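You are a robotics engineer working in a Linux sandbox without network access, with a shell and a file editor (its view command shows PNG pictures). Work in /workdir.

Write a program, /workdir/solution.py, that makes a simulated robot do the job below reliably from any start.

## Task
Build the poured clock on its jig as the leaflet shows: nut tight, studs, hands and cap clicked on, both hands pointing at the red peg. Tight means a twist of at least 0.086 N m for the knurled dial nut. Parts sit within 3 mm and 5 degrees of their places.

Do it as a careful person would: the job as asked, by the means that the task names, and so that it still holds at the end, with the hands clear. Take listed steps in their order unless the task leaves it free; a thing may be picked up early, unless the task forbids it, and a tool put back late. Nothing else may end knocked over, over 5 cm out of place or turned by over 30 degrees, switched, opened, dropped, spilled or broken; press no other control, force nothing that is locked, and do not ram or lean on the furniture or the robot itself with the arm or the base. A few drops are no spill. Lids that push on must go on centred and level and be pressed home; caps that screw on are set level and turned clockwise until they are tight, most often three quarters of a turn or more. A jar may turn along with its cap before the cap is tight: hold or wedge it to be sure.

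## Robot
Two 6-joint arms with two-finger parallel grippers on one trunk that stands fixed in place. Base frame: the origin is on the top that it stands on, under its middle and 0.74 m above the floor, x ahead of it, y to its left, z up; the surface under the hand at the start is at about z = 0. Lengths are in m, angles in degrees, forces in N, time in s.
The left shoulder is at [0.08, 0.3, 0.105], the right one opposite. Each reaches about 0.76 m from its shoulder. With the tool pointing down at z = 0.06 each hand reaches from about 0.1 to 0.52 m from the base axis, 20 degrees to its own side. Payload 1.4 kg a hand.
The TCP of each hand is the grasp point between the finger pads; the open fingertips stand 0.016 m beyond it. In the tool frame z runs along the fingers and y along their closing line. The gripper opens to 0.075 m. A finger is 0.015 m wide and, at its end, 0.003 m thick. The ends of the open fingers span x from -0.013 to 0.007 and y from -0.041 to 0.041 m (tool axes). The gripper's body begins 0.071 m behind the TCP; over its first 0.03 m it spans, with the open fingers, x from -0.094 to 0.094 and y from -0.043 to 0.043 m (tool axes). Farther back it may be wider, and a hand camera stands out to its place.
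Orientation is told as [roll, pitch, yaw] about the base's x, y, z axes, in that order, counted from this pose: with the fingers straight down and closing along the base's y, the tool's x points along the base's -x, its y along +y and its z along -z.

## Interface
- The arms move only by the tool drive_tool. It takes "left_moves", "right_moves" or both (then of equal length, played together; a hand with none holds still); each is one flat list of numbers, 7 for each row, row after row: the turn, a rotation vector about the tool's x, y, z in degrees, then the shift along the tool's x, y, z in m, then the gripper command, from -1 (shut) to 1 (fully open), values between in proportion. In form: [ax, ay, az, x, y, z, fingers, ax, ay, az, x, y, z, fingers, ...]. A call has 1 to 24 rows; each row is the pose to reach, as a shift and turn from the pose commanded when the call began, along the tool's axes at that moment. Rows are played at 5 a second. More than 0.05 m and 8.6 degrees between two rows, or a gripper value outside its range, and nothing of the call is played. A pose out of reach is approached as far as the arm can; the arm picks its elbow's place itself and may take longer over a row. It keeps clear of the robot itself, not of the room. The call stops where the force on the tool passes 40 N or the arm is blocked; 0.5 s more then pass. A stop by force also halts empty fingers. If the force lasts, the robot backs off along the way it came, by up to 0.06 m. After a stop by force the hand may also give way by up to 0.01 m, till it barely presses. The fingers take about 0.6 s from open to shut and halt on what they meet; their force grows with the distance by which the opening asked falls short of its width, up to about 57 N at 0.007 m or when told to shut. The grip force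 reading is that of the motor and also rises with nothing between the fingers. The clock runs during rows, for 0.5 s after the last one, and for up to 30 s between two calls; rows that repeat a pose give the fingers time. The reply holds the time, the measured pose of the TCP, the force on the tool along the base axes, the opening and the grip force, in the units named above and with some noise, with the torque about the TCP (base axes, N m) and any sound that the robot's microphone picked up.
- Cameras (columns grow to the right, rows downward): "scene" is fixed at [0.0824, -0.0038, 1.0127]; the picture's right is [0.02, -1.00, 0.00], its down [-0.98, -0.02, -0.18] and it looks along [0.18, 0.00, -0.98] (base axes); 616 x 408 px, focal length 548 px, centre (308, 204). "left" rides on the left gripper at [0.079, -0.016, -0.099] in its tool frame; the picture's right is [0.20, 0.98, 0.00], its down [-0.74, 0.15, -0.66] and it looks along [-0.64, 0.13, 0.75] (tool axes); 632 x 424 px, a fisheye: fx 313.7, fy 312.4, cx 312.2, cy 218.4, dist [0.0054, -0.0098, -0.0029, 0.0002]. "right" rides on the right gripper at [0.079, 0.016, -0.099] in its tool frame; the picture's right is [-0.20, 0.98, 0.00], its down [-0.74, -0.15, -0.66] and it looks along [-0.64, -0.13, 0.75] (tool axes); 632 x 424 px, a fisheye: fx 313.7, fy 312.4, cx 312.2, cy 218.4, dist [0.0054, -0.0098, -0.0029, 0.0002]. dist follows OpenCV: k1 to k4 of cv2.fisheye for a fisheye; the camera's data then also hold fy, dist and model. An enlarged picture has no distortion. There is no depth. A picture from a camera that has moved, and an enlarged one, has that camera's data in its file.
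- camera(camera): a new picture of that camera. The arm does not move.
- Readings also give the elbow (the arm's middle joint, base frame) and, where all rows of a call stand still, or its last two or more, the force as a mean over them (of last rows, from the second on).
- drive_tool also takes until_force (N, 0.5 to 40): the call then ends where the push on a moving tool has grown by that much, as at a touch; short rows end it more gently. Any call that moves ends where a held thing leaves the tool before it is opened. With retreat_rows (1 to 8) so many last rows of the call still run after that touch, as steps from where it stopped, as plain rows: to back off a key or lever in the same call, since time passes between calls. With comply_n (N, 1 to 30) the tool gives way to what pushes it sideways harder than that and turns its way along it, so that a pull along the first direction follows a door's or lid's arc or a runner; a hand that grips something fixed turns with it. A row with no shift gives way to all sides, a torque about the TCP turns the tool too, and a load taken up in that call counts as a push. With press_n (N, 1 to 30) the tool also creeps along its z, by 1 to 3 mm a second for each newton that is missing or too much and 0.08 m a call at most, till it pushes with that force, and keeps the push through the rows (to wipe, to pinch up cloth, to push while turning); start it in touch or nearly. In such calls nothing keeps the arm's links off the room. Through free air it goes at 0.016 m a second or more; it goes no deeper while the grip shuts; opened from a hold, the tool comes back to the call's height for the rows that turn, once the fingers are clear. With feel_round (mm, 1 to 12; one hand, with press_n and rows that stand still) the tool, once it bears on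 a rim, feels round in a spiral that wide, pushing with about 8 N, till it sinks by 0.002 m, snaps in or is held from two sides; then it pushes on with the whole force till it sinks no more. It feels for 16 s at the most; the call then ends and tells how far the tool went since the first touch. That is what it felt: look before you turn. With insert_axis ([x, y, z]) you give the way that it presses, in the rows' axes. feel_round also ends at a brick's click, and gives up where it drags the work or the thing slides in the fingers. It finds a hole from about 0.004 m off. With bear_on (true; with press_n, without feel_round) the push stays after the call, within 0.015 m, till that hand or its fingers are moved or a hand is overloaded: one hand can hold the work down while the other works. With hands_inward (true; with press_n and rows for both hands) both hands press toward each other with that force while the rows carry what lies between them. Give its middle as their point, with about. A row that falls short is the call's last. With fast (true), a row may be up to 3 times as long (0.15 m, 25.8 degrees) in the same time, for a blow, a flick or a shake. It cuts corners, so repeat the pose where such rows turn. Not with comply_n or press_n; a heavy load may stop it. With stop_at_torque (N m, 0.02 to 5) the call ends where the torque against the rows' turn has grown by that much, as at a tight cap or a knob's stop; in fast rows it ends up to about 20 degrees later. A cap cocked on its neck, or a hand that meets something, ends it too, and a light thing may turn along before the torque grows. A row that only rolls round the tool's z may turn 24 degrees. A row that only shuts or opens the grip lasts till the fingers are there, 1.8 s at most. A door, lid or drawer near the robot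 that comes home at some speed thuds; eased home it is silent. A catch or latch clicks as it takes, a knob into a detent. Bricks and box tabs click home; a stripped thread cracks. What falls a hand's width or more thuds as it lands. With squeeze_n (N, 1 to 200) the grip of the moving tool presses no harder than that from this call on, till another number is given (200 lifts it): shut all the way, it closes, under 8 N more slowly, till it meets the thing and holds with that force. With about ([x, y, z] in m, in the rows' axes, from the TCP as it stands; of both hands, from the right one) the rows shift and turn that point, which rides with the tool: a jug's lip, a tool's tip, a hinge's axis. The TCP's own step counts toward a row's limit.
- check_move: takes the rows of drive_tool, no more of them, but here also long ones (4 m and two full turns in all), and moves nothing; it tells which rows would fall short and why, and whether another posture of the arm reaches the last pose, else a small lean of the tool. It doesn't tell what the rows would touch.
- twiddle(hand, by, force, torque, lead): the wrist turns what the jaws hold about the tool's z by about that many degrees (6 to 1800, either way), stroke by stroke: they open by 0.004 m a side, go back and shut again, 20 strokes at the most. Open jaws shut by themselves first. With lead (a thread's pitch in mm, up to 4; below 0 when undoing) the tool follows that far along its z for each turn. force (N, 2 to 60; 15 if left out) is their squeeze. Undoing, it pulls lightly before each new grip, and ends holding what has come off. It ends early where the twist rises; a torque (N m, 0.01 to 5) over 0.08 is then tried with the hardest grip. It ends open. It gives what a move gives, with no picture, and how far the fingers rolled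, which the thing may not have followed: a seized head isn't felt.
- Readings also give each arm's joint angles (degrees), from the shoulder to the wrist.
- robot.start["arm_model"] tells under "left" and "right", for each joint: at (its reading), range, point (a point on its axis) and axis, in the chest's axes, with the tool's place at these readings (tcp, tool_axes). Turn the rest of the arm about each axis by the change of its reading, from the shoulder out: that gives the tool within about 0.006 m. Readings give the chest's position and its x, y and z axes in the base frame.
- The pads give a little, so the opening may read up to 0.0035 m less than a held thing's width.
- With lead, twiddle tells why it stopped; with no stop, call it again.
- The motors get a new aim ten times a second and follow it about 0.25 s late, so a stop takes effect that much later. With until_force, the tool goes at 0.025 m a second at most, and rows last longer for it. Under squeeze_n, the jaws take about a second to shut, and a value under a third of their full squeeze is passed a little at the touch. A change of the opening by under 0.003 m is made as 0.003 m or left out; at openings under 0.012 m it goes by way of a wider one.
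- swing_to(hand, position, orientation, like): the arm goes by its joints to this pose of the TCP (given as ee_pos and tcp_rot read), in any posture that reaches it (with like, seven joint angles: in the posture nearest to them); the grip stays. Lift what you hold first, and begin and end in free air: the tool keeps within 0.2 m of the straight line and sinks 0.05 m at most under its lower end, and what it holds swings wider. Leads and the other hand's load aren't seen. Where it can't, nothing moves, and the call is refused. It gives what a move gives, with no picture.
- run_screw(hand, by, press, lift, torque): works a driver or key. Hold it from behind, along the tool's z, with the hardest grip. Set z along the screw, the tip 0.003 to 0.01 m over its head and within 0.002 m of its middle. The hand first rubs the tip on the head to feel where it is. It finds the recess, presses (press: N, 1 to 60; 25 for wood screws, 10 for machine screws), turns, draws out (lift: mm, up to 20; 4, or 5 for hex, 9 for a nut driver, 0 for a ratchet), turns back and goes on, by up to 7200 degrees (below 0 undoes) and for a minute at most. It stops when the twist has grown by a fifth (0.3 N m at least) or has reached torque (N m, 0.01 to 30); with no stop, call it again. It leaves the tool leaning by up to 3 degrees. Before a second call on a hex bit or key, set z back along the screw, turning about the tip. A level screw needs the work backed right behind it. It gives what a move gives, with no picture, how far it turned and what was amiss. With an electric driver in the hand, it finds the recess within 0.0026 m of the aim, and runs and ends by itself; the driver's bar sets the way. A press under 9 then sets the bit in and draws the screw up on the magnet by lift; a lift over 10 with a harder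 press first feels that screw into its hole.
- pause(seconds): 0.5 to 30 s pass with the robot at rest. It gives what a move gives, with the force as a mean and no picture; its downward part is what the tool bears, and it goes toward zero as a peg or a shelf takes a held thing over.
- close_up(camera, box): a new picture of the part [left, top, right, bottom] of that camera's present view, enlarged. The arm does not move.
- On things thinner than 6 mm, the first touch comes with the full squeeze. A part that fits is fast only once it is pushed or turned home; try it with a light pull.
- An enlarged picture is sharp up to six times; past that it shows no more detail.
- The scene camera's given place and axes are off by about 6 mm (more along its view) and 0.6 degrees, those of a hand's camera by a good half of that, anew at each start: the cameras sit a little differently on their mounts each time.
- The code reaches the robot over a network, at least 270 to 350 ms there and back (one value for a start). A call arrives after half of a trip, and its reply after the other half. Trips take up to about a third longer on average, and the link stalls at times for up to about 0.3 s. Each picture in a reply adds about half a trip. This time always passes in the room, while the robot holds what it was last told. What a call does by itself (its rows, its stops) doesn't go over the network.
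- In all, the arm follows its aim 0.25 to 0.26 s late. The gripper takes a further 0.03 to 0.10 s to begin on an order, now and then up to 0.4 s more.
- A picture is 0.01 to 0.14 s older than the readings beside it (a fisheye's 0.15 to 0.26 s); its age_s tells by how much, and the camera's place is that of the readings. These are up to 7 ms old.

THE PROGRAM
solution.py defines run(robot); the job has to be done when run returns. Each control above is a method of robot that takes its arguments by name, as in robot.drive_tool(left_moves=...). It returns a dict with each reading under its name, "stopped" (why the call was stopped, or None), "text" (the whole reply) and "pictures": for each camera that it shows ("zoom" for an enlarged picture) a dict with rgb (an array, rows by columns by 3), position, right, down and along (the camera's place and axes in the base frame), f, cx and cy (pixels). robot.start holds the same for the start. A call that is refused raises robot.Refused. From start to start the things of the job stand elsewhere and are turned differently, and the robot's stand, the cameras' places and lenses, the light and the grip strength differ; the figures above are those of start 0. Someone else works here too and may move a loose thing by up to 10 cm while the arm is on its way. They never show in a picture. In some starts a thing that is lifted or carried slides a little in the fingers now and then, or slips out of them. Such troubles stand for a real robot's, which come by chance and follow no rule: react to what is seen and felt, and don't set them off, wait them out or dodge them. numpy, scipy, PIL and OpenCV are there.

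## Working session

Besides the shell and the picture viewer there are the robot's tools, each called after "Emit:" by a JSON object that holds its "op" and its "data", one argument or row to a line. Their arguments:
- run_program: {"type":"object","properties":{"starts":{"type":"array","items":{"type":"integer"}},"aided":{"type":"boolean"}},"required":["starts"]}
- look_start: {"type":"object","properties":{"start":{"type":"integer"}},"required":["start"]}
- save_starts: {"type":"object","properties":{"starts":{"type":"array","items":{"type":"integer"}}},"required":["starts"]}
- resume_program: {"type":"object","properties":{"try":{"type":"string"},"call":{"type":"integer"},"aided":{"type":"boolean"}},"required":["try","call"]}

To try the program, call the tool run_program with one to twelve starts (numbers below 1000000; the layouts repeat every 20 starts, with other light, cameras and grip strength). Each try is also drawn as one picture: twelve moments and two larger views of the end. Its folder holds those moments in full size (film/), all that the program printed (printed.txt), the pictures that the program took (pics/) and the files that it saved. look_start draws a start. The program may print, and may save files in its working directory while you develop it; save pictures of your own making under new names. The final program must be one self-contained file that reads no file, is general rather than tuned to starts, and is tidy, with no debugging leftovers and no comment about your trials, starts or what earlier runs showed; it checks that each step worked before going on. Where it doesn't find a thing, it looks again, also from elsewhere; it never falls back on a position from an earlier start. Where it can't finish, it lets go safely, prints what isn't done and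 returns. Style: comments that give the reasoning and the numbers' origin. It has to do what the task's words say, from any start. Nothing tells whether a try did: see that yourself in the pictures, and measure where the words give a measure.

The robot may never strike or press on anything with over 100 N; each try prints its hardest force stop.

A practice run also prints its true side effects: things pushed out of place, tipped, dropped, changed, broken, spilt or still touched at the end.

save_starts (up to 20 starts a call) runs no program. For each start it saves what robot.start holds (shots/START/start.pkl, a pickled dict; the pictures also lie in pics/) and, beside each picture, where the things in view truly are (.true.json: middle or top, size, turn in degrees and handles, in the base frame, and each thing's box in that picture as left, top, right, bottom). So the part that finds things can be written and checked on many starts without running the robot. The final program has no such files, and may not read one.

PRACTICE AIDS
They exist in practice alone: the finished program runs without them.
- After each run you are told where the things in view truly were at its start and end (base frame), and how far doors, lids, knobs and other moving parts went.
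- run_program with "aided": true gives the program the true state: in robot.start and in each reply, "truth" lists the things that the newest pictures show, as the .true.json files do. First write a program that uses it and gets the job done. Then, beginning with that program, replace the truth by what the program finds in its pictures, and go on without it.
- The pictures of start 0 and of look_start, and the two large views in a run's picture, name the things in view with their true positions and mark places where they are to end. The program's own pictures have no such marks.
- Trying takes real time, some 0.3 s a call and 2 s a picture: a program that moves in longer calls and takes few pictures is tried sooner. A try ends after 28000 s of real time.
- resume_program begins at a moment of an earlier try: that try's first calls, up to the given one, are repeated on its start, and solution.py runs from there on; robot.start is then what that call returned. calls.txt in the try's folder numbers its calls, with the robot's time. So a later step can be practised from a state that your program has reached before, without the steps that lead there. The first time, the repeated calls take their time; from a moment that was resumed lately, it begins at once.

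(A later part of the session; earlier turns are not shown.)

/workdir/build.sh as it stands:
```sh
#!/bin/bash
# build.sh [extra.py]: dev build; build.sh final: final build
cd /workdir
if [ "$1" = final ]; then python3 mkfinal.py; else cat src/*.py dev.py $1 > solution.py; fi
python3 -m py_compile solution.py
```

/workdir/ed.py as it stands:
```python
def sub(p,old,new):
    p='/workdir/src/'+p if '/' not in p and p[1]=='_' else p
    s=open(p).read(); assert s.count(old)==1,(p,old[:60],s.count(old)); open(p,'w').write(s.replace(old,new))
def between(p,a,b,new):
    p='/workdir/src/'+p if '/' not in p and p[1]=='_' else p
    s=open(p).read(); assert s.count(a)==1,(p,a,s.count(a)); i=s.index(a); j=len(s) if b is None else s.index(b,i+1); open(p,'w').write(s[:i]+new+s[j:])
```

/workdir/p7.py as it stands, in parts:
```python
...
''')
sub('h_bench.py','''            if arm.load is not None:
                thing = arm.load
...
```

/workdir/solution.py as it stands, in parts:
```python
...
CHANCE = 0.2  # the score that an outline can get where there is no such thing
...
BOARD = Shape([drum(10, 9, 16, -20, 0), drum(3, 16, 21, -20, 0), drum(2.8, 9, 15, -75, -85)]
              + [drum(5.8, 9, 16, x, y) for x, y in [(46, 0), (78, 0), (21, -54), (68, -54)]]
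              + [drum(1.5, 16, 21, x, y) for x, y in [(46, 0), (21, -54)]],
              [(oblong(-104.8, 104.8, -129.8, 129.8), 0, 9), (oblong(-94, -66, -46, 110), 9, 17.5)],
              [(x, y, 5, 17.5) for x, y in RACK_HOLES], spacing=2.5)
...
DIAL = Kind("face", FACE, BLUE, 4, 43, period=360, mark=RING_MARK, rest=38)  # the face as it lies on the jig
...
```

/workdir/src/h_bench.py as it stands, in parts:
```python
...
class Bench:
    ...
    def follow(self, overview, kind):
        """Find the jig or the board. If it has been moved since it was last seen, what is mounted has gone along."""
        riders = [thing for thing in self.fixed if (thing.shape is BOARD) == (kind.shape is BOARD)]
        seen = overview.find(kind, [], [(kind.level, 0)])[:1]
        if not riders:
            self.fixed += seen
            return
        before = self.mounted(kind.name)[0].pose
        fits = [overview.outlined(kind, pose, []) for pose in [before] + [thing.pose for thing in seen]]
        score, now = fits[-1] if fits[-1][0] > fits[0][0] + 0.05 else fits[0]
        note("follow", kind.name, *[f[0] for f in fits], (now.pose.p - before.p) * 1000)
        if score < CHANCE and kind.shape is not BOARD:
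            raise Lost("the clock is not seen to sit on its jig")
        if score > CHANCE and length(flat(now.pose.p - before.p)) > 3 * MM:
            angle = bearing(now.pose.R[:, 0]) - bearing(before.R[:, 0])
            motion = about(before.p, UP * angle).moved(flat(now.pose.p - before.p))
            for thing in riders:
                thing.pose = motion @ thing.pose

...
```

```bash
cd /workdir && python3 - <<'E'
from ed import *
sub('h_bench.py','''        if score < CHANCE and kind.shape is not BOARD:
''','''        if score < CHANCE and kind is DIAL:
''')
E
./build.sh final; wc -l solution.py; sed -n 1,420p solution.py
```

```text
never used: [] 2182 lines
2181 solution.py
"""Builds the poured clock on its jig.

1. Both hand cameras survey the table. The same pictures calibrate the arms, whose readings are some degrees off,
   and show where the jig and the parts lie.
2. Each part is examined in close-ups, turned upright if it has tumbled, and gripped.
3. It is lined up with its seat in a picture that shows both, lowered past the rims by feel, and laid, screwed or
   pressed home. Heights, the snap, the twist and a last look tell whether that has worked.
4. A stage that goes wrong is begun again, after a new survey if something is lost.

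Poses are true ones in the base frame, in metres and degrees, unless mm are stated.
"""
import contextlib
import functools
import itertools
import re

import cv2
import numpy as np
from scipy.spatial.transform import Rotation

MM = 0.001
UP = np.array([0.0, 0.0, 1.0])
HANDS = ("right", "left")


class Trouble(Exception):
    """A step that cannot be finished."""


class Lost(Trouble):
    """A thing is not where it should be, or has left the fingers."""


class Stuck(Trouble):
    """A move does not work out, though it may from another grip."""


FAILURES = Trouble, ValueError, cv2.error  # the last two come from a picture or a fit that holds nothing of use


# ---------------------------------------------------------------- geometry

def unit(v):
    v = np.asarray(v, float)
    return v / np.maximum(np.linalg.norm(v, axis=-1, keepdims=True), 1e-12)


def length(v):
    return float(np.linalg.norm(v))


def turn(vector):
    """Rotation matrix of a rotation vector in degrees."""
    return Rotation.from_rotvec(vector, degrees=True).as_matrix()


def turn_of(matrix):
    return Rotation.from_matrix(matrix).as_rotvec(degrees=True)


def wrap(angle, period=360.0):
    return (angle + period / 2) % period - period / 2


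def heading(angle):
    return np.array([np.cos(np.radians(angle)), np.sin(np.radians(angle)), 0.0])


def bearing(v):
    return float(np.degrees(np.arctan2(v[1], v[0])))


def flat(v, z=0.0):
    return np.array([v[0], v[1], z])


def skew(v):
    return np.cross(np.eye(3), np.asarray(v)[..., None, :])


class Pose:
    """A frame: place p and axes R (columns)."""

    def __init__(self, p=(0, 0, 0), R=None):
        self.p = np.array(p, float)
        self.R = np.eye(3) if R is None else np.array(R, float)

    def __matmul__(self, other):
        if isinstance(other, Pose):
            return Pose(self.p + self.R @ other.p, self.R @ other.R)
        return np.asarray(other, float) @ self.R.T + self.p

    def inv(self):
        return Pose(-self.R.T @ self.p, self.R.T)

    def moved(self, shift):
        return Pose(self.p + shift, self.R)

    def toward(self, other, part):
        return Pose(self.p + part * (other.p - self.p), turn(part * turn_of(other.R @ self.R.T)) @ self.R)


def about(point, vector):
    """The turn by a rotation vector round a point."""
    R = turn(vector)
    return Pose(point - R @ point, R)


FINGERS_DOWN = np.diag([-1.0, 1.0, -1.0])


def tool_axes(yaw, lean=0.0, roll=0.0):
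    """Tool axes with the camera looking along yaw; lean swings the fingertips that way, roll to its left."""
    return turn([0, 0, yaw]) @ turn([0, -lean, 0]) @ turn([roll, 0, 0]) @ FINGERS_DOWN


# ---------------------------------------------------------------- pictures

class Picture:
    """A picture with its lens and the pose of its camera (columns: right, down, along)."""

    def __init__(self, data):
        self.rgb = data["rgb"]
        axes = np.column_stack([data["right"], data["down"], data["along"]])
        self.given = Pose(data["position"], Rotation.from_matrix(axes).as_matrix())
        self.pose = self.given
        self.focal = np.array([data["f"], data.get("fy", data["f"])])
        self.centre = np.array([data["cx"], data["cy"]])
        self.dist = np.array(data["dist"]) if data.get("model") == "fisheye" else None
        self.size = np.array(self.rgb.shape[1::-1])

    def _stretch(self, angle):
        return 1 + sum(k * angle ** (2 * i + 2) for i, k in enumerate(self.dist))

    def pixels_of(self, v):
        """Pixels of directions in the camera's axes."""
        if self.dist is None:
            return self.centre + self.focal * v[..., :2] / np.maximum(v[..., 2:], 1e-4)
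        off_axis = np.linalg.norm(v[..., :2], axis=-1, keepdims=True)
        angle = np.minimum(np.arctan2(off_axis, v[..., 2:]), 1.5)
        return self.centre + self.focal * angle * self._stretch(angle) * unit(v[..., :2])

    def project(self, points):
        return self.pixels_of(self.pose.inv() @ points)

    def rays(self, pixels):
        """Unit directions, in the camera's axes, of pixels."""
        v = (np.asarray(pixels, float) - self.centre) / self.focal
        if self.dist is None:
            return unit(np.concatenate([v, np.ones_like(v[..., :1])], -1))
        angle = bent = np.linalg.norm(v, axis=-1, keepdims=True)
        for _ in range(6):
            angle = bent / self._stretch(angle)
        return np.concatenate([np.sin(angle) * unit(v), np.cos(angle)], -1)

    def inside(self, pixels, margin=0):
        return np.all((pixels >= margin) & (pixels <= self.size - 1 - margin), axis=-1)


def sample(image, pixels):
    """Bilinear values of an image at an (n, m, 2) array of pixels."""
    return cv2.remap(image, np.asarray(pixels, np.float32), None, cv2.INTER_LINEAR, borderMode=cv2.BORDER_REPLICATE)


# ---------------------------------------------------------------- arm model

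JOINTS = [0, 1, 3, 4, 5, 6]  # the third of the seven readings is no joint on these arms

# Layout of an arm's error vector, and how large each kind is expected to be.
OFFSET, SAG, BASE_TURN, BASE_SHIFT, MOUNT_TURN, MOUNT_SHIFT = (
    slice(0, 6), slice(6, 12), slice(12, 15), slice(15, 18), slice(18, 21), slice(21, 24))
ERROR_SPREAD = np.r_[[2.5] * 6, 0.001, 0.05, 0.1, 0.2, 0.2, 0.2, 1.0, 1.0, 0.01, [15 * MM] * 3, [0.3] * 3, [5 * MM] * 3]
ERROR_MEAN = np.r_[[0.0] * 6, 0.0, 0.04, 0.08, 0.4, 0.5, 0.4, [0.0] * 12]


class ArmModel:
    """Kinematics of one arm, and the errors between its motors' readings and its true pose."""

    def __init__(self, spec, chest):
        self.axis = unit(np.array(spec["axis"])[JOINTS]) @ chest.R.T
        self.point = chest @ np.array(spec["point"])[JOINTS]
        self.home = np.array(spec["at"])[JOINTS]
        self.low, self.high = np.array(spec["range"])[JOINTS].T
        self.tool = chest @ Pose(spec["tcp"], Rotation.from_matrix(np.transpose(spec["tool_axes"])).as_matrix())
        self.errors = ERROR_MEAN.copy()

    def chain(self, q):
        """Axes, axis points and tool pose at the readings q."""
        turns = turn(self.axis * (q - self.home)[:, None])
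        moved, axes, points = Pose(), [], []
        for axis, point, R in zip(self.axis, self.point, turns):
            axes.append(moved.R @ axis)
            points.append(moved @ point)
            moved = moved @ Pose(point - R @ point, R)
        return np.array(axes), np.array(points), moved @ self.tool

    def correction(self, q, errors=None):
        """The small motion that takes the tool from where it is read to where it is."""
        errors = self.errors if errors is None else errors
        axes, points, tool = self.chain(q)
        # Rough link masses (kg); only the shape of the load matters, as the sag per N m is fitted.
        masses = [(1, 1.3, points[1:3].mean(0)), (2, 0.9, points[2:4].mean(0)), (3, 0.4, points[3:5].mean(0)),
                  (5, 1.0, tool @ [-0.043, 0, -0.11])]
        load = np.zeros(6)
        for last, mass, middle in masses:
            load[:last + 1] += np.sum(np.cross(middle - points, -9.8 * mass * UP) * axes, 1)[:last + 1]
        total = about(points[0], errors[BASE_TURN]).moved(errors[BASE_SHIFT])
        for point, R in zip(points, turn(axes * (errors[OFFSET] + errors[SAG] * load)[:, None])):
            total = total @ Pose(point - R @ point, R)
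        return total

    def camera(self, q, given, errors=None):
        """True pose of the hand camera from its given one."""
        errors = self.errors if errors is None else errors
        return self.correction(q, errors) @ given @ Pose(errors[MOUNT_SHIFT], turn(errors[MOUNT_TURN]))

    def solve(self, pose, q):
        """Readings that put the read tool at pose (Newton's method from q, limits ignored), or None."""
        q = np.array(q, float)
        for _ in range(40):
            axes, points, tool = self.chain(q)
            miss = np.r_[pose.p - tool.p, 0.2 * np.radians(turn_of(pose.R @ tool.R.T))]
            if length(miss) < 0.05 * MM:
                return q
            jacobian = np.c_[np.cross(axes, tool.p - points), 0.2 * axes].T
            step = np.degrees(np.linalg.solve(jacobian.T @ jacobian + 1e-6 * np.eye(6), jacobian.T @ miss))
            q += step / max(1.0, np.abs(step).max() / 20)
        return None

    def slack(self, q):
        """Degrees left to the nearest joint limit."""
        return -np.inf if q is None else float(np.minimum(q - self.low, self.high - q).min())


# ---------------------------------------------------------------- self-calibration

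def hand_mask(pictures):
    """Pixels of a hand camera that show the room: the gripper and the lens's rim are dark in most pictures."""
    grey = np.percentile([cv2.cvtColor(p.rgb, cv2.COLOR_RGB2GRAY) for p in pictures], 75, axis=0)
    return cv2.erode((grey > 0.6 * np.median(grey[:150])).astype(np.uint8), np.ones((13, 13), np.uint8))


def landmarks(picture, mask):
    """SIFT points as (pixels, descriptors): of the plain picture, and of the table seen as from straight above."""
    sift = cv2.SIFT_create(900, contrastThreshold=0.02, enable_precise_upscale=True)
    grey = cv2.cvtColor(picture.rgb, cv2.COLOR_RGB2GRAY)
    step, half = 0.8 * MM, 420
    def table(pixels):
        offset = (pixels - half) * [step, -step]
        return flat(picture.pose.p, 0.01) + np.concatenate([offset, 0 * offset[..., :1]], -1)
    grid = np.stack(np.meshgrid(np.arange(2 * half), np.arange(2 * half)), -1)
    source = picture.project(table(grid)).astype(np.float32)
    seen = cv2.remap(mask, source, None, cv2.INTER_NEAREST) * (np.linalg.norm(grid - half, axis=-1) < half)
    plan = cv2.remap(grey, source, None, cv2.INTER_CUBIC)
    found = []
    for image, valid, back in ((grey, mask, lambda uv: uv),
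                               (plan, cv2.erode(seen.astype(np.uint8), np.ones((9, 9), np.uint8)),
                                lambda uv: picture.project(table(uv)))):
        points, descriptors = sift.detectAndCompute(image, valid)
        if len(points) < 2:
            found.append((np.zeros((0, 3)), np.zeros((0, 128), np.float32)))
        else:
            found.append((picture.rays(back(np.array([p.pt for p in points]))), descriptors))
    return found


def tracks_between(pictures, masks):
    """Points seen in three or more pictures, as arrays of (track, picture, ray)."""
    marks = [landmarks(p, masks[p.hand]) for p in pictures]
    parent = {}
    def root(key):
        while parent.setdefault(key, key) != key:
            key = parent[key]
        return key
    matcher = cv2.BFMatcher()
    for i, j in itertools.combinations(range(len(pictures)), 2):
        pairs = []
        for kind in (0, 1):
            if min(len(marks[i][kind][0]), len(marks[j][kind][0])) > 1:
                pairs += [(kind, m.queryIdx, m.trainIdx)
                          for m, other in matcher.knnMatch(marks[i][kind][1], marks[j][kind][1], k=2)
                          if m.distance < 0.7 * other.distance]
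        if len(pairs) < 15:
            continue
        a = np.array([marks[i][kind][0][m] for kind, m, _ in pairs])
        b = np.array([marks[j][kind][0][n] for kind, _, n in pairs])
        _, agree = cv2.findEssentialMat(a[:, :2] / a[:, 2:], b[:, :2] / b[:, 2:], np.eye(3), cv2.RANSAC, 0.999, 0.003)
        if agree is not None and agree.sum() >= 12:
            for kind, m, n in itertools.compress(pairs, agree.ravel()):
                parent[root((i, kind, m))] = root((j, kind, n))
    groups = {}
    for key in list(parent):
        groups.setdefault(root(key), []).append(key)
    groups = [g for g in groups.values() if len(g) >= 3 and len({key[0] for key in g}) == len(g)]
    seen = [(track, i, marks[i][kind][0][m]) for track, group in enumerate(groups) for i, kind, m in group]
    return [np.array(column) for column in zip(*seen)]


def table_points(points):
    """Which points are paint spots on the table: those in the fullest plane within 15 mm and 4 degrees of z = 0."""
    levels, best = np.arange(-15, 15, 0.5)[:, None] * MM, []
    for slope in itertools.product(np.arange(-0.07, 0.07, 0.004), np.arange(-0.02, 0.02, 0.002)):
        above = np.abs(points[:, 2] - (points[:, :2] - [0.3, 0]) @ slope - levels)
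        fullness = np.maximum(1 - above / (1.5 * MM), 0).sum(1)
        best.append((fullness.max(), above[fullness.argmax()] < 2.5 * MM))
    return max(best, key=lambda entry: entry[0])[1]


def adjust_bundle(pictures, models, tracks):
    """Fit both arms' errors so that the pictures agree on the points they share, with the table at z = 0.

    Each picture may also lie a little off the model, as the joints have play.
    Returns the median miss in pixels.
    """
    track, shot, ray = tracks
    count, n, k = track.max() + 1, len(pictures), len(ERROR_MEAN)
    spread = np.r_[np.tile(ERROR_SPREAD, 2), np.tile([0.07, 0.07, 0.15, 0.5 * MM, 0.5 * MM, 0.3 * MM], n)]
    mean = np.r_[np.tile(ERROR_MEAN, 2), np.zeros(6 * n)]
    state = np.zeros(len(spread))  # in units of the spread

    def cameras():
        """Poses, and their derivatives (turn in radians, shift) by the state."""
        values, poses, slope = mean + state * spread, [], np.zeros((n, 6, len(state)))
        for i, picture in enumerate(pictures):
            first, own = k * HANDS.index(picture.hand), slice(2 * k + 6 * i, 2 * k + 6 * i + 6)
            errors, model = values[first:first + k], models[picture.hand]
            pose = model.camera(picture.q, picture.given, errors)
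            if i not in slopes:
                nudged = [model.camera(picture.q, picture.given, errors + d) for d in np.diag(0.01 * ERROR_SPREAD)]
                slopes[i] = 100 * np.array([np.r_[np.radians(turn_of(c.R @ pose.R.T)), c.p - pose.p] for c in nudged]).T
            slope[i, :, first:first + k] = slopes[i]
            slope[i, :, own] = np.diag(np.r_[np.radians(spread[own][:3]), spread[own][3:]])
            poses.append(Pose(pose.p + values[own][3:], turn(values[own][:3]) @ pose.R))
        return np.array([c.R for c in poses]), np.array([c.p for c in poses]), slope

    def home_miss(state):
        """The readings are good to some millimetres at the start pose; that ties the fit to the base frame."""
        errors = (mean + state * spread)[:2 * k].reshape(2, k)
        return np.ravel([models[hand].correction(models[hand].home, own) @ models[hand].tool.p - models[hand].tool.p
                         for hand, own in zip(HANDS, errors)]) / (4 * MM)

    def by_track(values):
        total = np.zeros((count,) + values.shape[1:])
        np.add.at(total, track, values)
        return total

    slopes, points = {}, None
    home_slope = np.array([home_miss(d) - home_miss(state) for d in 0.01 * np.eye(len(state))]).T / 0.01
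    # The limit beyond which a miss (radians) counts as a false match shrinks as the fit settles.
    for lap, limit in enumerate([0.05] * 3 + [0.015] * 3 + [0.005] * 3 + [0.002] * 7):
        R, p, slope = cameras()
        sight = np.einsum("nij,nj->ni", R[shot], ray)
        if lap < 4:
            across = np.eye(3) - sight[:, :, None] * sight[:, None, :]
            points = np.linalg.solve(by_track(across) + 1e-4 * np.eye(3),
                                     by_track(across @ p[shot][..., None]) + [[0.35e-4], [0], [0]])[..., 0]
        toward = points[track] - p[shot]
        far = np.maximum(np.linalg.norm(toward, axis=1), 0.05)
        miss = unit(toward) - sight
        size = np.linalg.norm(miss, axis=1)
        weight = 1 / np.sqrt(1 + (size / limit) ** 2) / max(0.002, limit / 3)
        by_point = (np.eye(3) - toward[:, :, None] * toward[:, None, :] / far[:, None, None] ** 2)
        by_point *= (weight / far)[:, None, None]
        by_camera = np.concatenate([skew(sight) * weight[:, None, None], -by_point], 2)
        miss = (miss * weight[:, None])[..., None]
        point_normal = by_track(by_point.transpose(0, 2, 1) @ by_point) + 4 * np.eye(3)
        point_pull = by_track(by_point.transpose(0, 2, 1) @ miss)
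        if lap >= 7:
            on_table = (table_points(points) if lap < 12 else np.abs(points[:, 2]) < 1.5 * MM) / (1 * MM) ** 2
            point_normal[:, 2, 2] += on_table
            point_pull[:, 2, 0] += on_table * points[:, 2]
        # Schur complement: the points are eliminated, leaving a small system in the state.
        camera_normal, camera_pull, mixed = np.zeros((n, 6, n, 6)), np.zeros((n, 6, 1)), np.zeros((count, n, 6, 3))
        np.add.at(camera_normal, (shot, slice(None), shot), by_camera.transpose(0, 2, 1) @ by_camera)
        np.add.at(camera_pull, shot, by_camera.transpose(0, 2, 1) @ miss)
        mixed[track, shot] = by_camera.transpose(0, 2, 1) @ by_point
        mixed, inverse = mixed.reshape(count, 6 * n, 3), np.linalg.inv(point_normal)
        normal = camera_normal.reshape(6 * n, -1) - np.tensordot(mixed @ inverse, mixed, ([0, 2], [0, 2]))
        pull = camera_pull.ravel() - (mixed @ inverse @ point_pull).sum(0).ravel()
        slope = slope.reshape(6 * n, -1)
        step = -np.linalg.solve(slope.T @ normal @ slope + home_slope.T @ home_slope + np.eye(len(state)),
                                slope.T @ pull + home_slope.T @ home_miss(state) + state)
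        state = state + step
        points = points - (inverse @ (point_pull + mixed.transpose(0, 2, 1) @ (slope @ step)[:, None]))[..., 0]
    for i, hand in enumerate(HANDS):
        models[hand].errors = (mean + state * spread)[i * k:(i + 1) * k]
    for picture, axes, place in zip(pictures, *cameras()[:2]):
        picture.pose = Pose(place, axes)
    return float(np.median(size) * pictures[0].focal[0])


# ---------------------------------------------------------------- moving and looking

FULL_OPENING = 0.075
CLEAR_LEVEL = 0.086  # the finished clock stands 78 mm high, and nothing near it is taller
TURNING_RADIUS = 0.2  # nearer to the arm's upright axis, a turning hand's camera meets the shoulder
# Outer corners of the open fingers and of the camera (tool frame), as one hand's camera shows the other hand.
GRIPPER = np.array([(x, side * y, z) for side in (1, -1) for x, y, z in [
    (7, 41, 16), (-13, 41, 16), (-96, 62, -54), (92, 30, -96), (104, 30, -111)]]) * MM
SWING = np.array([1, 1, -1, 1, 1, 1.3])  # how the joints share a shake


class Arm:
    """One arm, worked in true poses: the calibration is applied on the way to and from the robot."""

    def __init__(self, cell, hand):
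        self.cell, self.hand = cell, hand
        start = cell.robot.start
        chest = Pose(start["chest position"], np.transpose(start["chest axes"]))
        self.model = ArmModel(cell.spec[hand], chest)
        self.side = 1 if hand == "left" else -1
        self.opening = FULL_OPENING  # as last commanded
        self.fix = Pose()  # from the calibrated tool frame to the frame of the fingers as the camera sees them
        self.bias = np.zeros(3)  # what the TCP's reading lacks
        self.lens = start["pictures"][hand]
        self.mount = self.read_pose.inv() @ Picture(self.lens).given  # its camera in the read tool frame
        self.aim = None  # the read pose last asked for; None where the robot has taken the measured one instead
        self.load = None  # what the fingers hold
        self.mask = self.table = None  # the pixels of its camera that show the room, and the table's tint in them
        self.blocked = []  # poses that the arm has failed to get to
```

```bash
cd /workdir && sed -n 420,850p solution.py
```

```text
        self.blocked = []  # poses that the arm has failed to get to
        self.make_up = 0.0  # the part of the last move's miss that the next one makes up

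    def reading(self, name):
        return np.array(self.cell.readings[f"{self.hand}_{name}"])

    @property
    def q(self):
        return self.reading("joint angles")[JOINTS]

    @property
    def read_pose(self):
        R = Rotation.from_euler("xyz", self.reading("tcp_rot"), degrees=True).as_matrix()
        return Pose(self.reading("ee_pos") + self.bias, R @ FINGERS_DOWN)

    @property
    def pose(self):
        return self.model.correction(self.q) @ self.read_pose @ self.fix

    @property
    def eye(self):
        """The camera's true pose in the frame of the fingers."""
        return self.fix.inv() @ self.mount @ Pose(self.model.errors[MOUNT_SHIFT], turn(self.model.errors[MOUNT_TURN]))

    @property
    def width(self):
        return float(self.reading("grip_width"))

    def aim_for(self, pose, q):
        """The read pose and joint readings at which the tool truly has this pose."""
        for _ in range(2):
            aim = self.model.correction(q).inv() @ pose @ self.fix.inv()
            found = self.model.solve(aim, q)
            if found is None:
                return aim, None
            q = found
        return aim, q

    def joints_for(self, pose):
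        """Joint readings for a pose in the usual elbow-up posture, limits ignored; None if out of reach."""
        azimuth = bearing(pose.p - self.model.point[0])
        roll = wrap(bearing(np.cross(pose.R[:, 1], UP)) - azimuth)
        return self.aim_for(pose, np.array([-self.side * azimuth, 15, 95, 60, 90, self.side * roll]))[1]

    def slack(self, pose):
        """Degrees from the nearest joint limit at this pose."""
        return self.model.slack(self.joints_for(pose))

    @property
    def fingers(self):
        return float(np.clip(2 * self.opening / FULL_OPENING - 1, -1, 1))

    def drive(self, rows, **options):
        reply = self.cell.call("drive_tool", **{self.hand + "_moves": [float(v) for v in rows]}, **options)
        if reply["stopped"]:
            self.aim = None
        if self.load is not None and self.width < self.load.kind.width - 5 * MM:
            name, self.load, self.aim = self.load.kind.name, None, None
            raise Lost(f"the {name} is not in the fingers")
        return reply

    def go(self, *targets, opening=None, stride=0.035, touch=False, shake=0.0, **options):
        """Move in straight lines through the targets; the last call's reply is returned.

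        touch: the move is meant to end against something.
        shake: degrees by which all joints swing to and fro, dying away over the last 14 rows. This works off
        their friction and play, and cuts the scatter at the fingertips from 1 mm to 0.3 mm.
        """
        if opening is not None:
            self.opening = opening
        poses, last = [], self.pose
        for target in targets:
            poses += line(last, target, stride)
            last = target
        swings = np.zeros(len(poses))
        if shake:
            poses += [last] * (15 - min(len(poses), 9) if touch else 14)
            swings = np.r_[np.zeros(len(poses) - 15), shake * np.linspace(1, 0, 15) * (-1) ** np.arange(15)]
        for first in range(0, len(poses), 24):
            base = self.read_pose if self.aim is None else self.aim.toward(self.read_pose, self.make_up)
            q, rows = self.q, []
            for pose, swing in list(zip(poses, swings))[first:first + 24]:
                self.aim, found = self.aim_for(pose, q)
                q = q if found is None else found
                step = base.inv() @ self.aim
                if swing:
                    step = step @ self.model.chain(q)[2].inv() @ self.model.chain(q + swing * SWING)[2]
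                rows += [*turn_of(step.R), *step.p, self.fingers]
            reply = self.drive(rows, **options)
            # Rows count from the commanded pose. A miss after a shake is a real offset and is made up in the next
            # move; otherwise it is mostly friction, and against a thing it is the push.
            self.make_up = 0.0 if touch else 0.6 if shake else 0.3
            if reply["stopped"] or not touch and length(self.aim.p - self.read_pose.p) > 5 * MM:
                self.aim = None
                break
        return reply

    def outward(self, point):
        """From the arm's upright axis to a point, level."""
        return flat(point - self.model.point[0])

    def raised(self, pose):
        """The pose over this one at which hand and load clear all things; it leans out if the joints need that."""
        points = GRIPPER if self.load is None else np.vstack([GRIPPER, self.load.held @ self.load.shape.points])
        away = self.outward(pose.p)
        place, options = pose.p + unit(away) * max(TURNING_RADIUS - length(away), 0), []
        for lean in (0, 4, 8, 13, 20, 28, 36):
            R = turn(np.cross(unit(away), UP) * lean) @ pose.R
            options.append(Pose(flat(place, max(pose.p[2], CLEAR_LEVEL - (points @ R[2]).min())), R))
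            if self.slack(options[-1]) > 0.5:
                return options[-1]
        return max(options, key=self.slack)

    def aside(self, pose):
        """The shift along the fingers' plane, 30 mm at most, that takes them out from under the mounted face's rim."""
        for face in self.cell.roofs:
            points = pose @ np.vstack([hand_points(0.012), hand_points(0.04)]) - face.middle
            low, way = points[points[:, 2] < 0, :2], unit(np.cross(pose.R[:, 1], UP))
            shifts = np.outer(np.arange(0, 31, 3) * MM, way * np.sign(way @ (pose.p - face.middle)))
            clear = [np.all(np.linalg.norm(low + shift[:2], axis=1) > FACE_RADIUS + 5 * MM) for shift in shifts]
            return shifts[np.argmax(clear) if any(clear) else -1]
        return np.zeros(3)

    def route(self, target):
        """Poses that lead up, across and down to the target, turning the way round that the wrist allows."""
        out, into = (pose.moved((shift := self.aside(pose)) + UP * length(shift) / 2) for pose in (self.pose, target))
        first, last = self.raised(out), self.raised(into)
        q = self.joints_for(last)
        expected = 0.0 if q is None else self.side * (q - self.q) @ [-1, 0, 0, 0, 0, 1]
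        change = last.R @ first.R.T
        twist = expected + wrap(bearing([change[0, 0] + change[1, 1], change[1, 0] - change[0, 1]]) - expected)
        untwisted = Pose(last.p, turn(-twist * UP) @ last.R)
        across = []
        for part in np.linspace(0, 1, int(abs(twist) / 35 + length(last.p - first.p) / 0.15) + 2)[1:-1]:
            between = first.toward(untwisted, part)
            across.append(self.raised(Pose(between.p, turn(part * twist * UP) @ between.R)))
        # Among the parts the hand goes straight up and down, as the raised poses may lie farther out.
        up, down = (pose.moved(UP * max(0.055 - pose.p[2], 0)) for pose in (out, into))
        return [out, up, first, *across, last, down, into, target]

    def can_reach(self, pose):
        """Ask the robot, which also knows its own body, about the way down to a pose and a place 5 mm inside it."""
        if any(length(flat(pose.p - other.p)) < 0.012 and length(turn_of(pose.R @ other.R.T)) < 12
               for other in self.blocked):
            return False
        *across, over, down, _, _ = self.route(pose)
        descent = [*line(over, down, 0.02), *line(down, pose, 0.025), pose.moved(-5 * MM * unit(self.outward(pose.p)))]
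        poses = [*across, over, *descent][-24:]
        q, rows = self.q, []
        for waypoint in poses:
            aim, found = self.aim_for(waypoint, q)
            q, step = q if found is None else found, self.read_pose.inv() @ aim
            rows += [*turn_of(step.R), *step.p, self.fingers]
        text = self.cell.call("check_move", **{self.hand + "_moves": [float(v) for v in rows]})["text"]
        short = re.search(r"fall short: ([^(]*)", text)
        return short is None or max(map(int, re.findall(r"\d+", short.group(1)))) <= len(poses) - len(descent)

    def travel(self, target, opening=None, shake=0.0):
        """Go to the target over the top of all things; the fingers take their new opening once they are up."""
        for _ in range(3):
            route = self.route(target)
            if opening not in (None, self.opening) and self.pose.p[2] < route[2].p[2] - 0.01:
                self.go(*route[:3])
                route = route[3:]
            if "force" in (self.go(*route, opening=opening, shake=shake)["stopped"] or ""):
                self.blocked.append(target)
                raise Lost(f"something is in the way of the {self.hand} hand")
            if length(target.p - self.pose.p) < 8 * MM:
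                return
        self.blocked.append(target)
        raise Stuck(f"the {self.hand} arm does not get to its place")

    def set_fingers(self, opening, rows=3, **options):
        self.opening = opening
        return self.drive(([0.0] * 6 + [self.fingers]) * rows, **options)

    def _placed(self, data):
        picture = Picture(data)
        picture.hand, picture.q, picture.read = self.hand, self.q, self.read_pose
        picture.pose = self.model.camera(picture.q, picture.given)
        picture.tool, picture.opening = picture.pose @ self.eye.inv(), self.width
        return picture

    def picture(self):
        return self._placed(self.cell.call("camera", camera=self.hand)["pictures"][self.hand])

    def close_up(self, points, margin=0.01):
        """An enlarged picture that shows the points with a margin (m) round them."""
        view, points = Picture(self.lens), np.atleast_2d(points)
        view.pose = self.pose @ self.eye
        pixels = view.project(points)
        pad = margin * view.focal[0] / np.linalg.norm(points - view.pose.p, axis=1).min()
        middle, half = (pixels.min(0) + pixels.max(0)) / 2, max(np.ptp(pixels, axis=0).max() / 2 + pad, 45)
        half = min(half, view.size[1] / 2 - 1)
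        middle = np.clip(middle, half, view.size - 1 - half)
        box = [int(v) for v in np.r_[middle - half, middle + half]]
        return self._placed(self.cell.call("close_up", camera=self.hand, box=box)["pictures"]["zoom"])


def line(start, end, stride):
    """Poses from start (left out) to end, in steps that drive_tool accepts."""
    steps = int(np.ceil(max(length(end.p - start.p) / stride, length(turn_of(end.R @ start.R.T)) / 7.0, 1)))
    return [start.toward(end, (i + 1) / steps) for i in range(steps)]


class Cell:
    """The robot with its latest readings."""

    def __init__(self, robot):
        self.robot, self.readings, self.spec = robot, robot.start, robot.start["arm_model"]
        self.roofs = []  # the face once it is mounted; it overhangs the jig
        self.unsnapped = 0  # how many parts have yet to be heard snapping home
        self.arms = {hand: Arm(self, hand) for hand in HANDS}

    def call(self, name, **arguments):
        try:
            reply = getattr(self.robot, name)(**arguments)
        except self.robot.Refused as refusal:
            for arm in self.arms.values():
                arm.aim = None
            raise Stuck(f"the robot refuses a call ({refusal})") from refusal
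        if "left_ee_pos" in reply:
            self.readings = reply
        # A push fit snaps as it goes home, and pops if it comes off again.
        for sound in re.findall("snap|click|pop", " ".join(re.findall("heard:.*", reply["text"]))):
            self.unsnapped = self.unsnapped + 1 if sound == "pop" else max(self.unsnapped - 1, 0)
        return reply


# ---------------------------------------------------------------- fitting outlines to pictures

class Shape:
    """A part's edges in its own frame, given in mm.

    turned: upright bodies of revolution (x, y, [(radius, z), ...] from the bottom up);
    blocks: convex prisms (corners anticlockwise, bottom, top);
    rings: circles (x, y, radius, z) such as the mouths of holes; lines: open polylines;
    cushion: a square box with rounded edges (half width, height, radius), of which only the outline shows clearly.
    """

    def __init__(self, turned=(), blocks=(), rings=(), lines=(), cushion=None, spacing=1.0):
        self.turned = [(np.array([x, y, 0]) * MM, np.array(profile) * MM) for x, y, profile in turned]
        self.blocks = [(np.array(corners) * MM, low * MM, high * MM) for corners, low, high in blocks]
        self.spacing = spacing * MM
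        lines = [np.array(points) * MM for points in lines]
        for corners, low, high in self.blocks:
            lines += [np.array([(*c, z) for c in [*corners, corners[0]]]) for z in (low, high)]
            lines += [np.array([(*c, low), (*c, high)]) for c in corners]
        pieces = [self._along(a, b) for points in lines for a, b in zip(points, points[1:])]
        pieces += [self._ring(*np.array(ring) * MM) for ring in rings]
        # A blunt corner of a profile shows only where it is the outline: where just one of its faces is in sight.
        self.blunt, self.cones = [], []
        for axis, profile in self.turned:
            normals = np.vstack([(0, -1), unit(np.diff(profile, axis=0))[:, ::-1] * [1, -1], (0, 1)])
            self.cones += [(axis, *cone) for cone in zip(profile, profile[1:], normals[1:]) if cone[2][0] > 0.05]
            for corner, below, above in zip(profile, normals, normals[1:]):
                ring = self._ring(*axis[:2], *corner)
                if below @ above < 0.65:
                    pieces.append(ring)
                else:
                    out = np.cross(ring[:, 3:], UP)
                    self.blunt.append((ring, *(out * normal[0] + UP * normal[1] for normal in (below, above))))
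        self.sharp = np.vstack(pieces)
        self.points = np.vstack([self.sharp] + [ring for ring, _, _ in self.blunt])[:, :3]
        self.rounding = 0.0
        if cushion:
            half, height, self.rounding = np.array(cushion) * MM
            box = np.array([[-half, -half, 0], [half, half, height]])
            self.core = box + [[self.rounding], [-self.rounding]]
            ends = np.array(list(itertools.product(*self.core.T)))
            self.spine = np.vstack([self._along(a, b) for a, b in itertools.combinations(ends, 2) if sum(a != b) == 1])
            outside = self.spine[:, :3] + self.rounding * np.sign(self.spine[:, :3] - box.mean(0))
            self.points = np.vstack([self.points, outside])
        self.bounds = np.array([self.points.min(0), self.points.max(0)])

    def _along(self, a, b):
        count = max(int(round(length(np.subtract(b, a)) / self.spacing)), 1)
        points = a + np.outer((np.arange(count) + 0.5) / count, np.subtract(b, a))
        return np.c_[points, np.tile(unit(np.subtract(b, a)), (count, 1))]

    def _ring(self, x, y, radius, z):
        a = np.linspace(0, 2 * np.pi, max(int(2 * np.pi * radius / self.spacing), 8), endpoint=False)
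        return np.c_[x + radius * np.cos(a), y + radius * np.sin(a), z + 0 * a, -np.sin(a), np.cos(a), 0 * a]

    def distance(self, points):
        """Roughly how far the points (own frame) lie outside the shape; below 0 inside it."""
        x, y, z = np.moveaxis(points, -1, 0)
        solids = []
        for axis, profile in self.turned:
            radius = np.interp(z, profile[:, 1], profile[:, 0])
            solids.append(np.max([np.hypot(x - axis[0], y - axis[1]) - radius, profile[0, 1] - z, z - profile[-1, 1]], 0))
        for corners, low, high in self.blocks:
            sides = zip(corners, unit(np.roll(corners, -1, 0) - corners))
            beside = [along[1] * (x - a[0]) - along[0] * (y - a[1]) for a, along in sides]
            solids.append(np.max(beside + [low - z, z - high], 0))
        if self.rounding:
            solids.append(np.linalg.norm(points - np.clip(points, *self.core), axis=-1) - self.rounding)
        return np.min(solids, 0)

    def hides(self, points, eye, skin=0.05 * MM):
        """Which points the shape hides from the eye (own frame)."""
        if not (self.turned or self.blocks):
            return np.zeros(len(points), bool)
        return (self.distance(sight_lines(points, eye, self.bounds + [[-MM], [MM]])) < -skin).any(1)

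    def edges(self, eye):
        """Points and directions of the edges that show from eye (own frame); 4 mm of the eye's place hardly matter."""
        return self._edges(*np.round(eye / (4 * MM)))

    @functools.lru_cache(400)
    def _edges(self, *steps):
        eye, pieces = np.array(steps) * 4 * MM, [self.sharp]
        for ring, below, above in self.blunt:
            sight = eye - ring[:, :3]
            pieces.append(ring[np.sum(sight * below, 1) * np.sum(sight * above, 1) < 0])
        for axis, low, high, normal in self.cones:
            toward = eye - axis
            cosine = (low[0] - normal[1] / normal[0] * (toward[2] - low[1])) / max(length(toward[:2]), 1e-6)
            for sign in (-1, 1) if abs(cosine) < 1 else ():
                out = heading(bearing(toward) + sign * np.degrees(np.arccos(cosine)))
                pieces.append(self._along(axis + low[0] * out + low[1] * UP, axis + high[0] * out + high[1] * UP))
        if self.rounding:
            out = self.rounding * unit(np.cross(self.spine[:, 3:], eye - self.spine[:, :3]))
            pieces += [self.spine + sign * np.c_[out, 0 * out] for sign in (1, -1)]
        edges = np.vstack(pieces)
        edges = edges[~self.hides(edges[:, :3], eye)]
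        return edges[:, :3], edges[:, 3:]


def sight_lines(points, eye, bounds):
    """Points along the way from each point to the eye, spread over the stretch that lies within a box."""
    way = unit(eye - points)
    crossings = (bounds[:, None] - points) / np.where(np.abs(way) < 1e-6, 1e-6, way)
    enter = np.maximum(crossings.min(0).max(1), 0.3 * MM)
    leave = np.maximum(crossings.max(0).min(1), enter)
    steps = enter[:, None] + (leave - enter)[:, None] * np.linspace(0, 1, 36) ** 1.5
    return points[:, None] + way[:, None] * steps[..., None]


# The fingers in the tool frame, measured in close-ups. The edge on the camera's side is straight.
TIP_Z, TIP_NEAR, TIP_FAR = 16 * MM, 6 * MM, -4.4 * MM
# By the height over the tip: the far edge, which ramps away at 45 degrees and then flares, and the thickness.
FINGER_PROFILE = np.array([(0, -4.4, 2.6), (16, -20, 5.6), (36, -40, 12), (54, -58, 20), (64, -78, 25), (70, -96, 25)]) * MM


def finger_section(up):
    return (np.interp(up, FINGER_PROFILE[:, 0], FINGER_PROFILE[:, column]) for column in (1, 2))


def behind_fingers(points, eye, opening, margin=0.5 * MM):
    """Which points the fingers or the gripper's body hide from the eye (tool frame)."""
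    bounds = np.array([[-0.094, -0.06, -0.09], [0.013, 0.06, TIP_Z + margin]])
    x, y, z = np.moveaxis(sight_lines(points, eye, bounds), -1, 0)
    up = TIP_Z - z
    across = np.abs(y) - opening / 2
    far, thickness = finger_section(up)
    finger = np.min([up, TIP_NEAR - x, x - far, across, thickness - across], 0) > -margin
    body = (z < margin - 0.071) & (x < 0.012 + margin) & (x > -0.094) & (np.abs(y) < 0.043 + margin)
    return (finger | body).any(1)


class Edges:
    """A picture prepared for outline fitting."""

    def __init__(self, picture):
        self.picture = picture
        self.image = cv2.GaussianBlur(np.sqrt(picture.rgb.astype(np.float32) + 8), (0, 0), 1.2)
        gx, gy = (cv2.Sobel(self.image, cv2.CV_32F, dx, 1 - dx, scale=0.125) for dx in (1, 0))
        xx, yy, xy = (gx * gx).sum(2), (gy * gy).sum(2), (gx * gy).sum(2)
        # The slope that counts as half an edge: well over the grain, which the flattest quarter of the picture shows.
        self.floor = max(4 * np.sqrt(np.percentile(xx + yy, 25)), 0.04)
        # Edge direction as a doubled angle, so that clutter averages out to nothing.
        self.field = np.dstack([xx - yy, 2 * xy]) / (xx + yy + self.floor ** 2)[..., None]
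        self.blurred = {}

    def outline(self, shape, pose, hidden_by=()):
        """The shape's visible edge points in the base frame, their pixels and the edges' normals there."""
        picture = self.picture
        points, directions = shape.edges(pose.inv() @ picture.pose.p)
        points, directions = pose @ points, directions @ pose.R.T
        pixels = picture.project(points)
        along = picture.project(points + 0.1 * MM * directions) - pixels
        keep = picture.inside(pixels, 4)
        if shape is not FINGER:
            keep &= ~behind_fingers(picture.tool.inv() @ points, picture.tool.inv() @ picture.pose.p, picture.opening)
        nearer = points + MM * unit(picture.pose.p - points)  # so that a surface does not hide what rests on it
        for other in hidden_by:
            keep &= ~other.shape.hides(other.pose.inv() @ nearer, other.pose.inv() @ picture.pose.p, -0.3 * MM)
        return points[keep], pixels[keep], unit(along[keep])[:, ::-1] * [1, -1]

    def scores(self, pixels, normals, shifts, blur):
        """How well the outline lies along edges (0 for chance, near 1 for all of it) at each pixel shift."""
        if blur not in self.blurred:
            self.blurred[blur] = cv2.GaussianBlur(self.field, (0, 0), blur)
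        doubled = np.c_[normals[:, 0] ** 2 - normals[:, 1] ** 2, 2 * normals[:, 0] * normals[:, 1]]
        found = sample(self.blurred[blur], shifts[:, None] + pixels)
        return np.einsum("snc,nc->s", found, doubled) / max(len(pixels), 1)

    def offsets(self, pixels, normals, reach):
        """Pixels along each normal to the best edge near by, and how distinct that edge is (0 to 1)."""
        steps = np.arange(-reach - 1.5, reach + 2, 0.5)
        profile = sample(self.image, pixels[:, None] + normals[:, None] * steps[:, None])
        slope = np.linalg.norm(profile[:, 2:] - profile[:, :-2], axis=2)
        peaks = np.zeros_like(slope[:, 1:-1])
        middle = slope[:, 1:-1]
        is_peak = (middle >= slope[:, :-2]) & (middle >= slope[:, 2:])
        peaks[is_peak] = np.sqrt(middle[is_peak])
        best = np.argmax(peaks * np.exp(-0.7 * (steps[2:-2] / reach) ** 2), 1)
        rows = np.arange(len(best))
        before, top, after = (slope[rows, best + i] for i in range(3))
        refined = 0.25 * (before - after) / np.minimum(before - 2 * top + after, -1e-6)
        distinct = is_peak[rows, best] * top ** 2 / (top ** 2 + self.floor ** 2)
        return steps[2:-2][best] + np.clip(refined, -0.25, 0.25), distinct


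def nudged(pose, change):
    """A pose turned about its own origin (degrees) and shifted (mm), both along the base axes."""
    return Pose(pose.p + change[3:] * MM, turn(change[:3]) @ pose.R)


CHANCE = 0.2  # the score that an outline can get where there is no such thing
SEEN = 0.3  # the score from which a thing counts as seen


def search(edges, shape, poses, reach, hidden_by=(), rise=0.0):
    """Try each pose shifted in the picture by up to reach; returns the best place of each, likeliest first.

    rise: how unsure the height is, compared with the level place.
    """
    picture, found = edges.picture, []
    for pose in poses:
```

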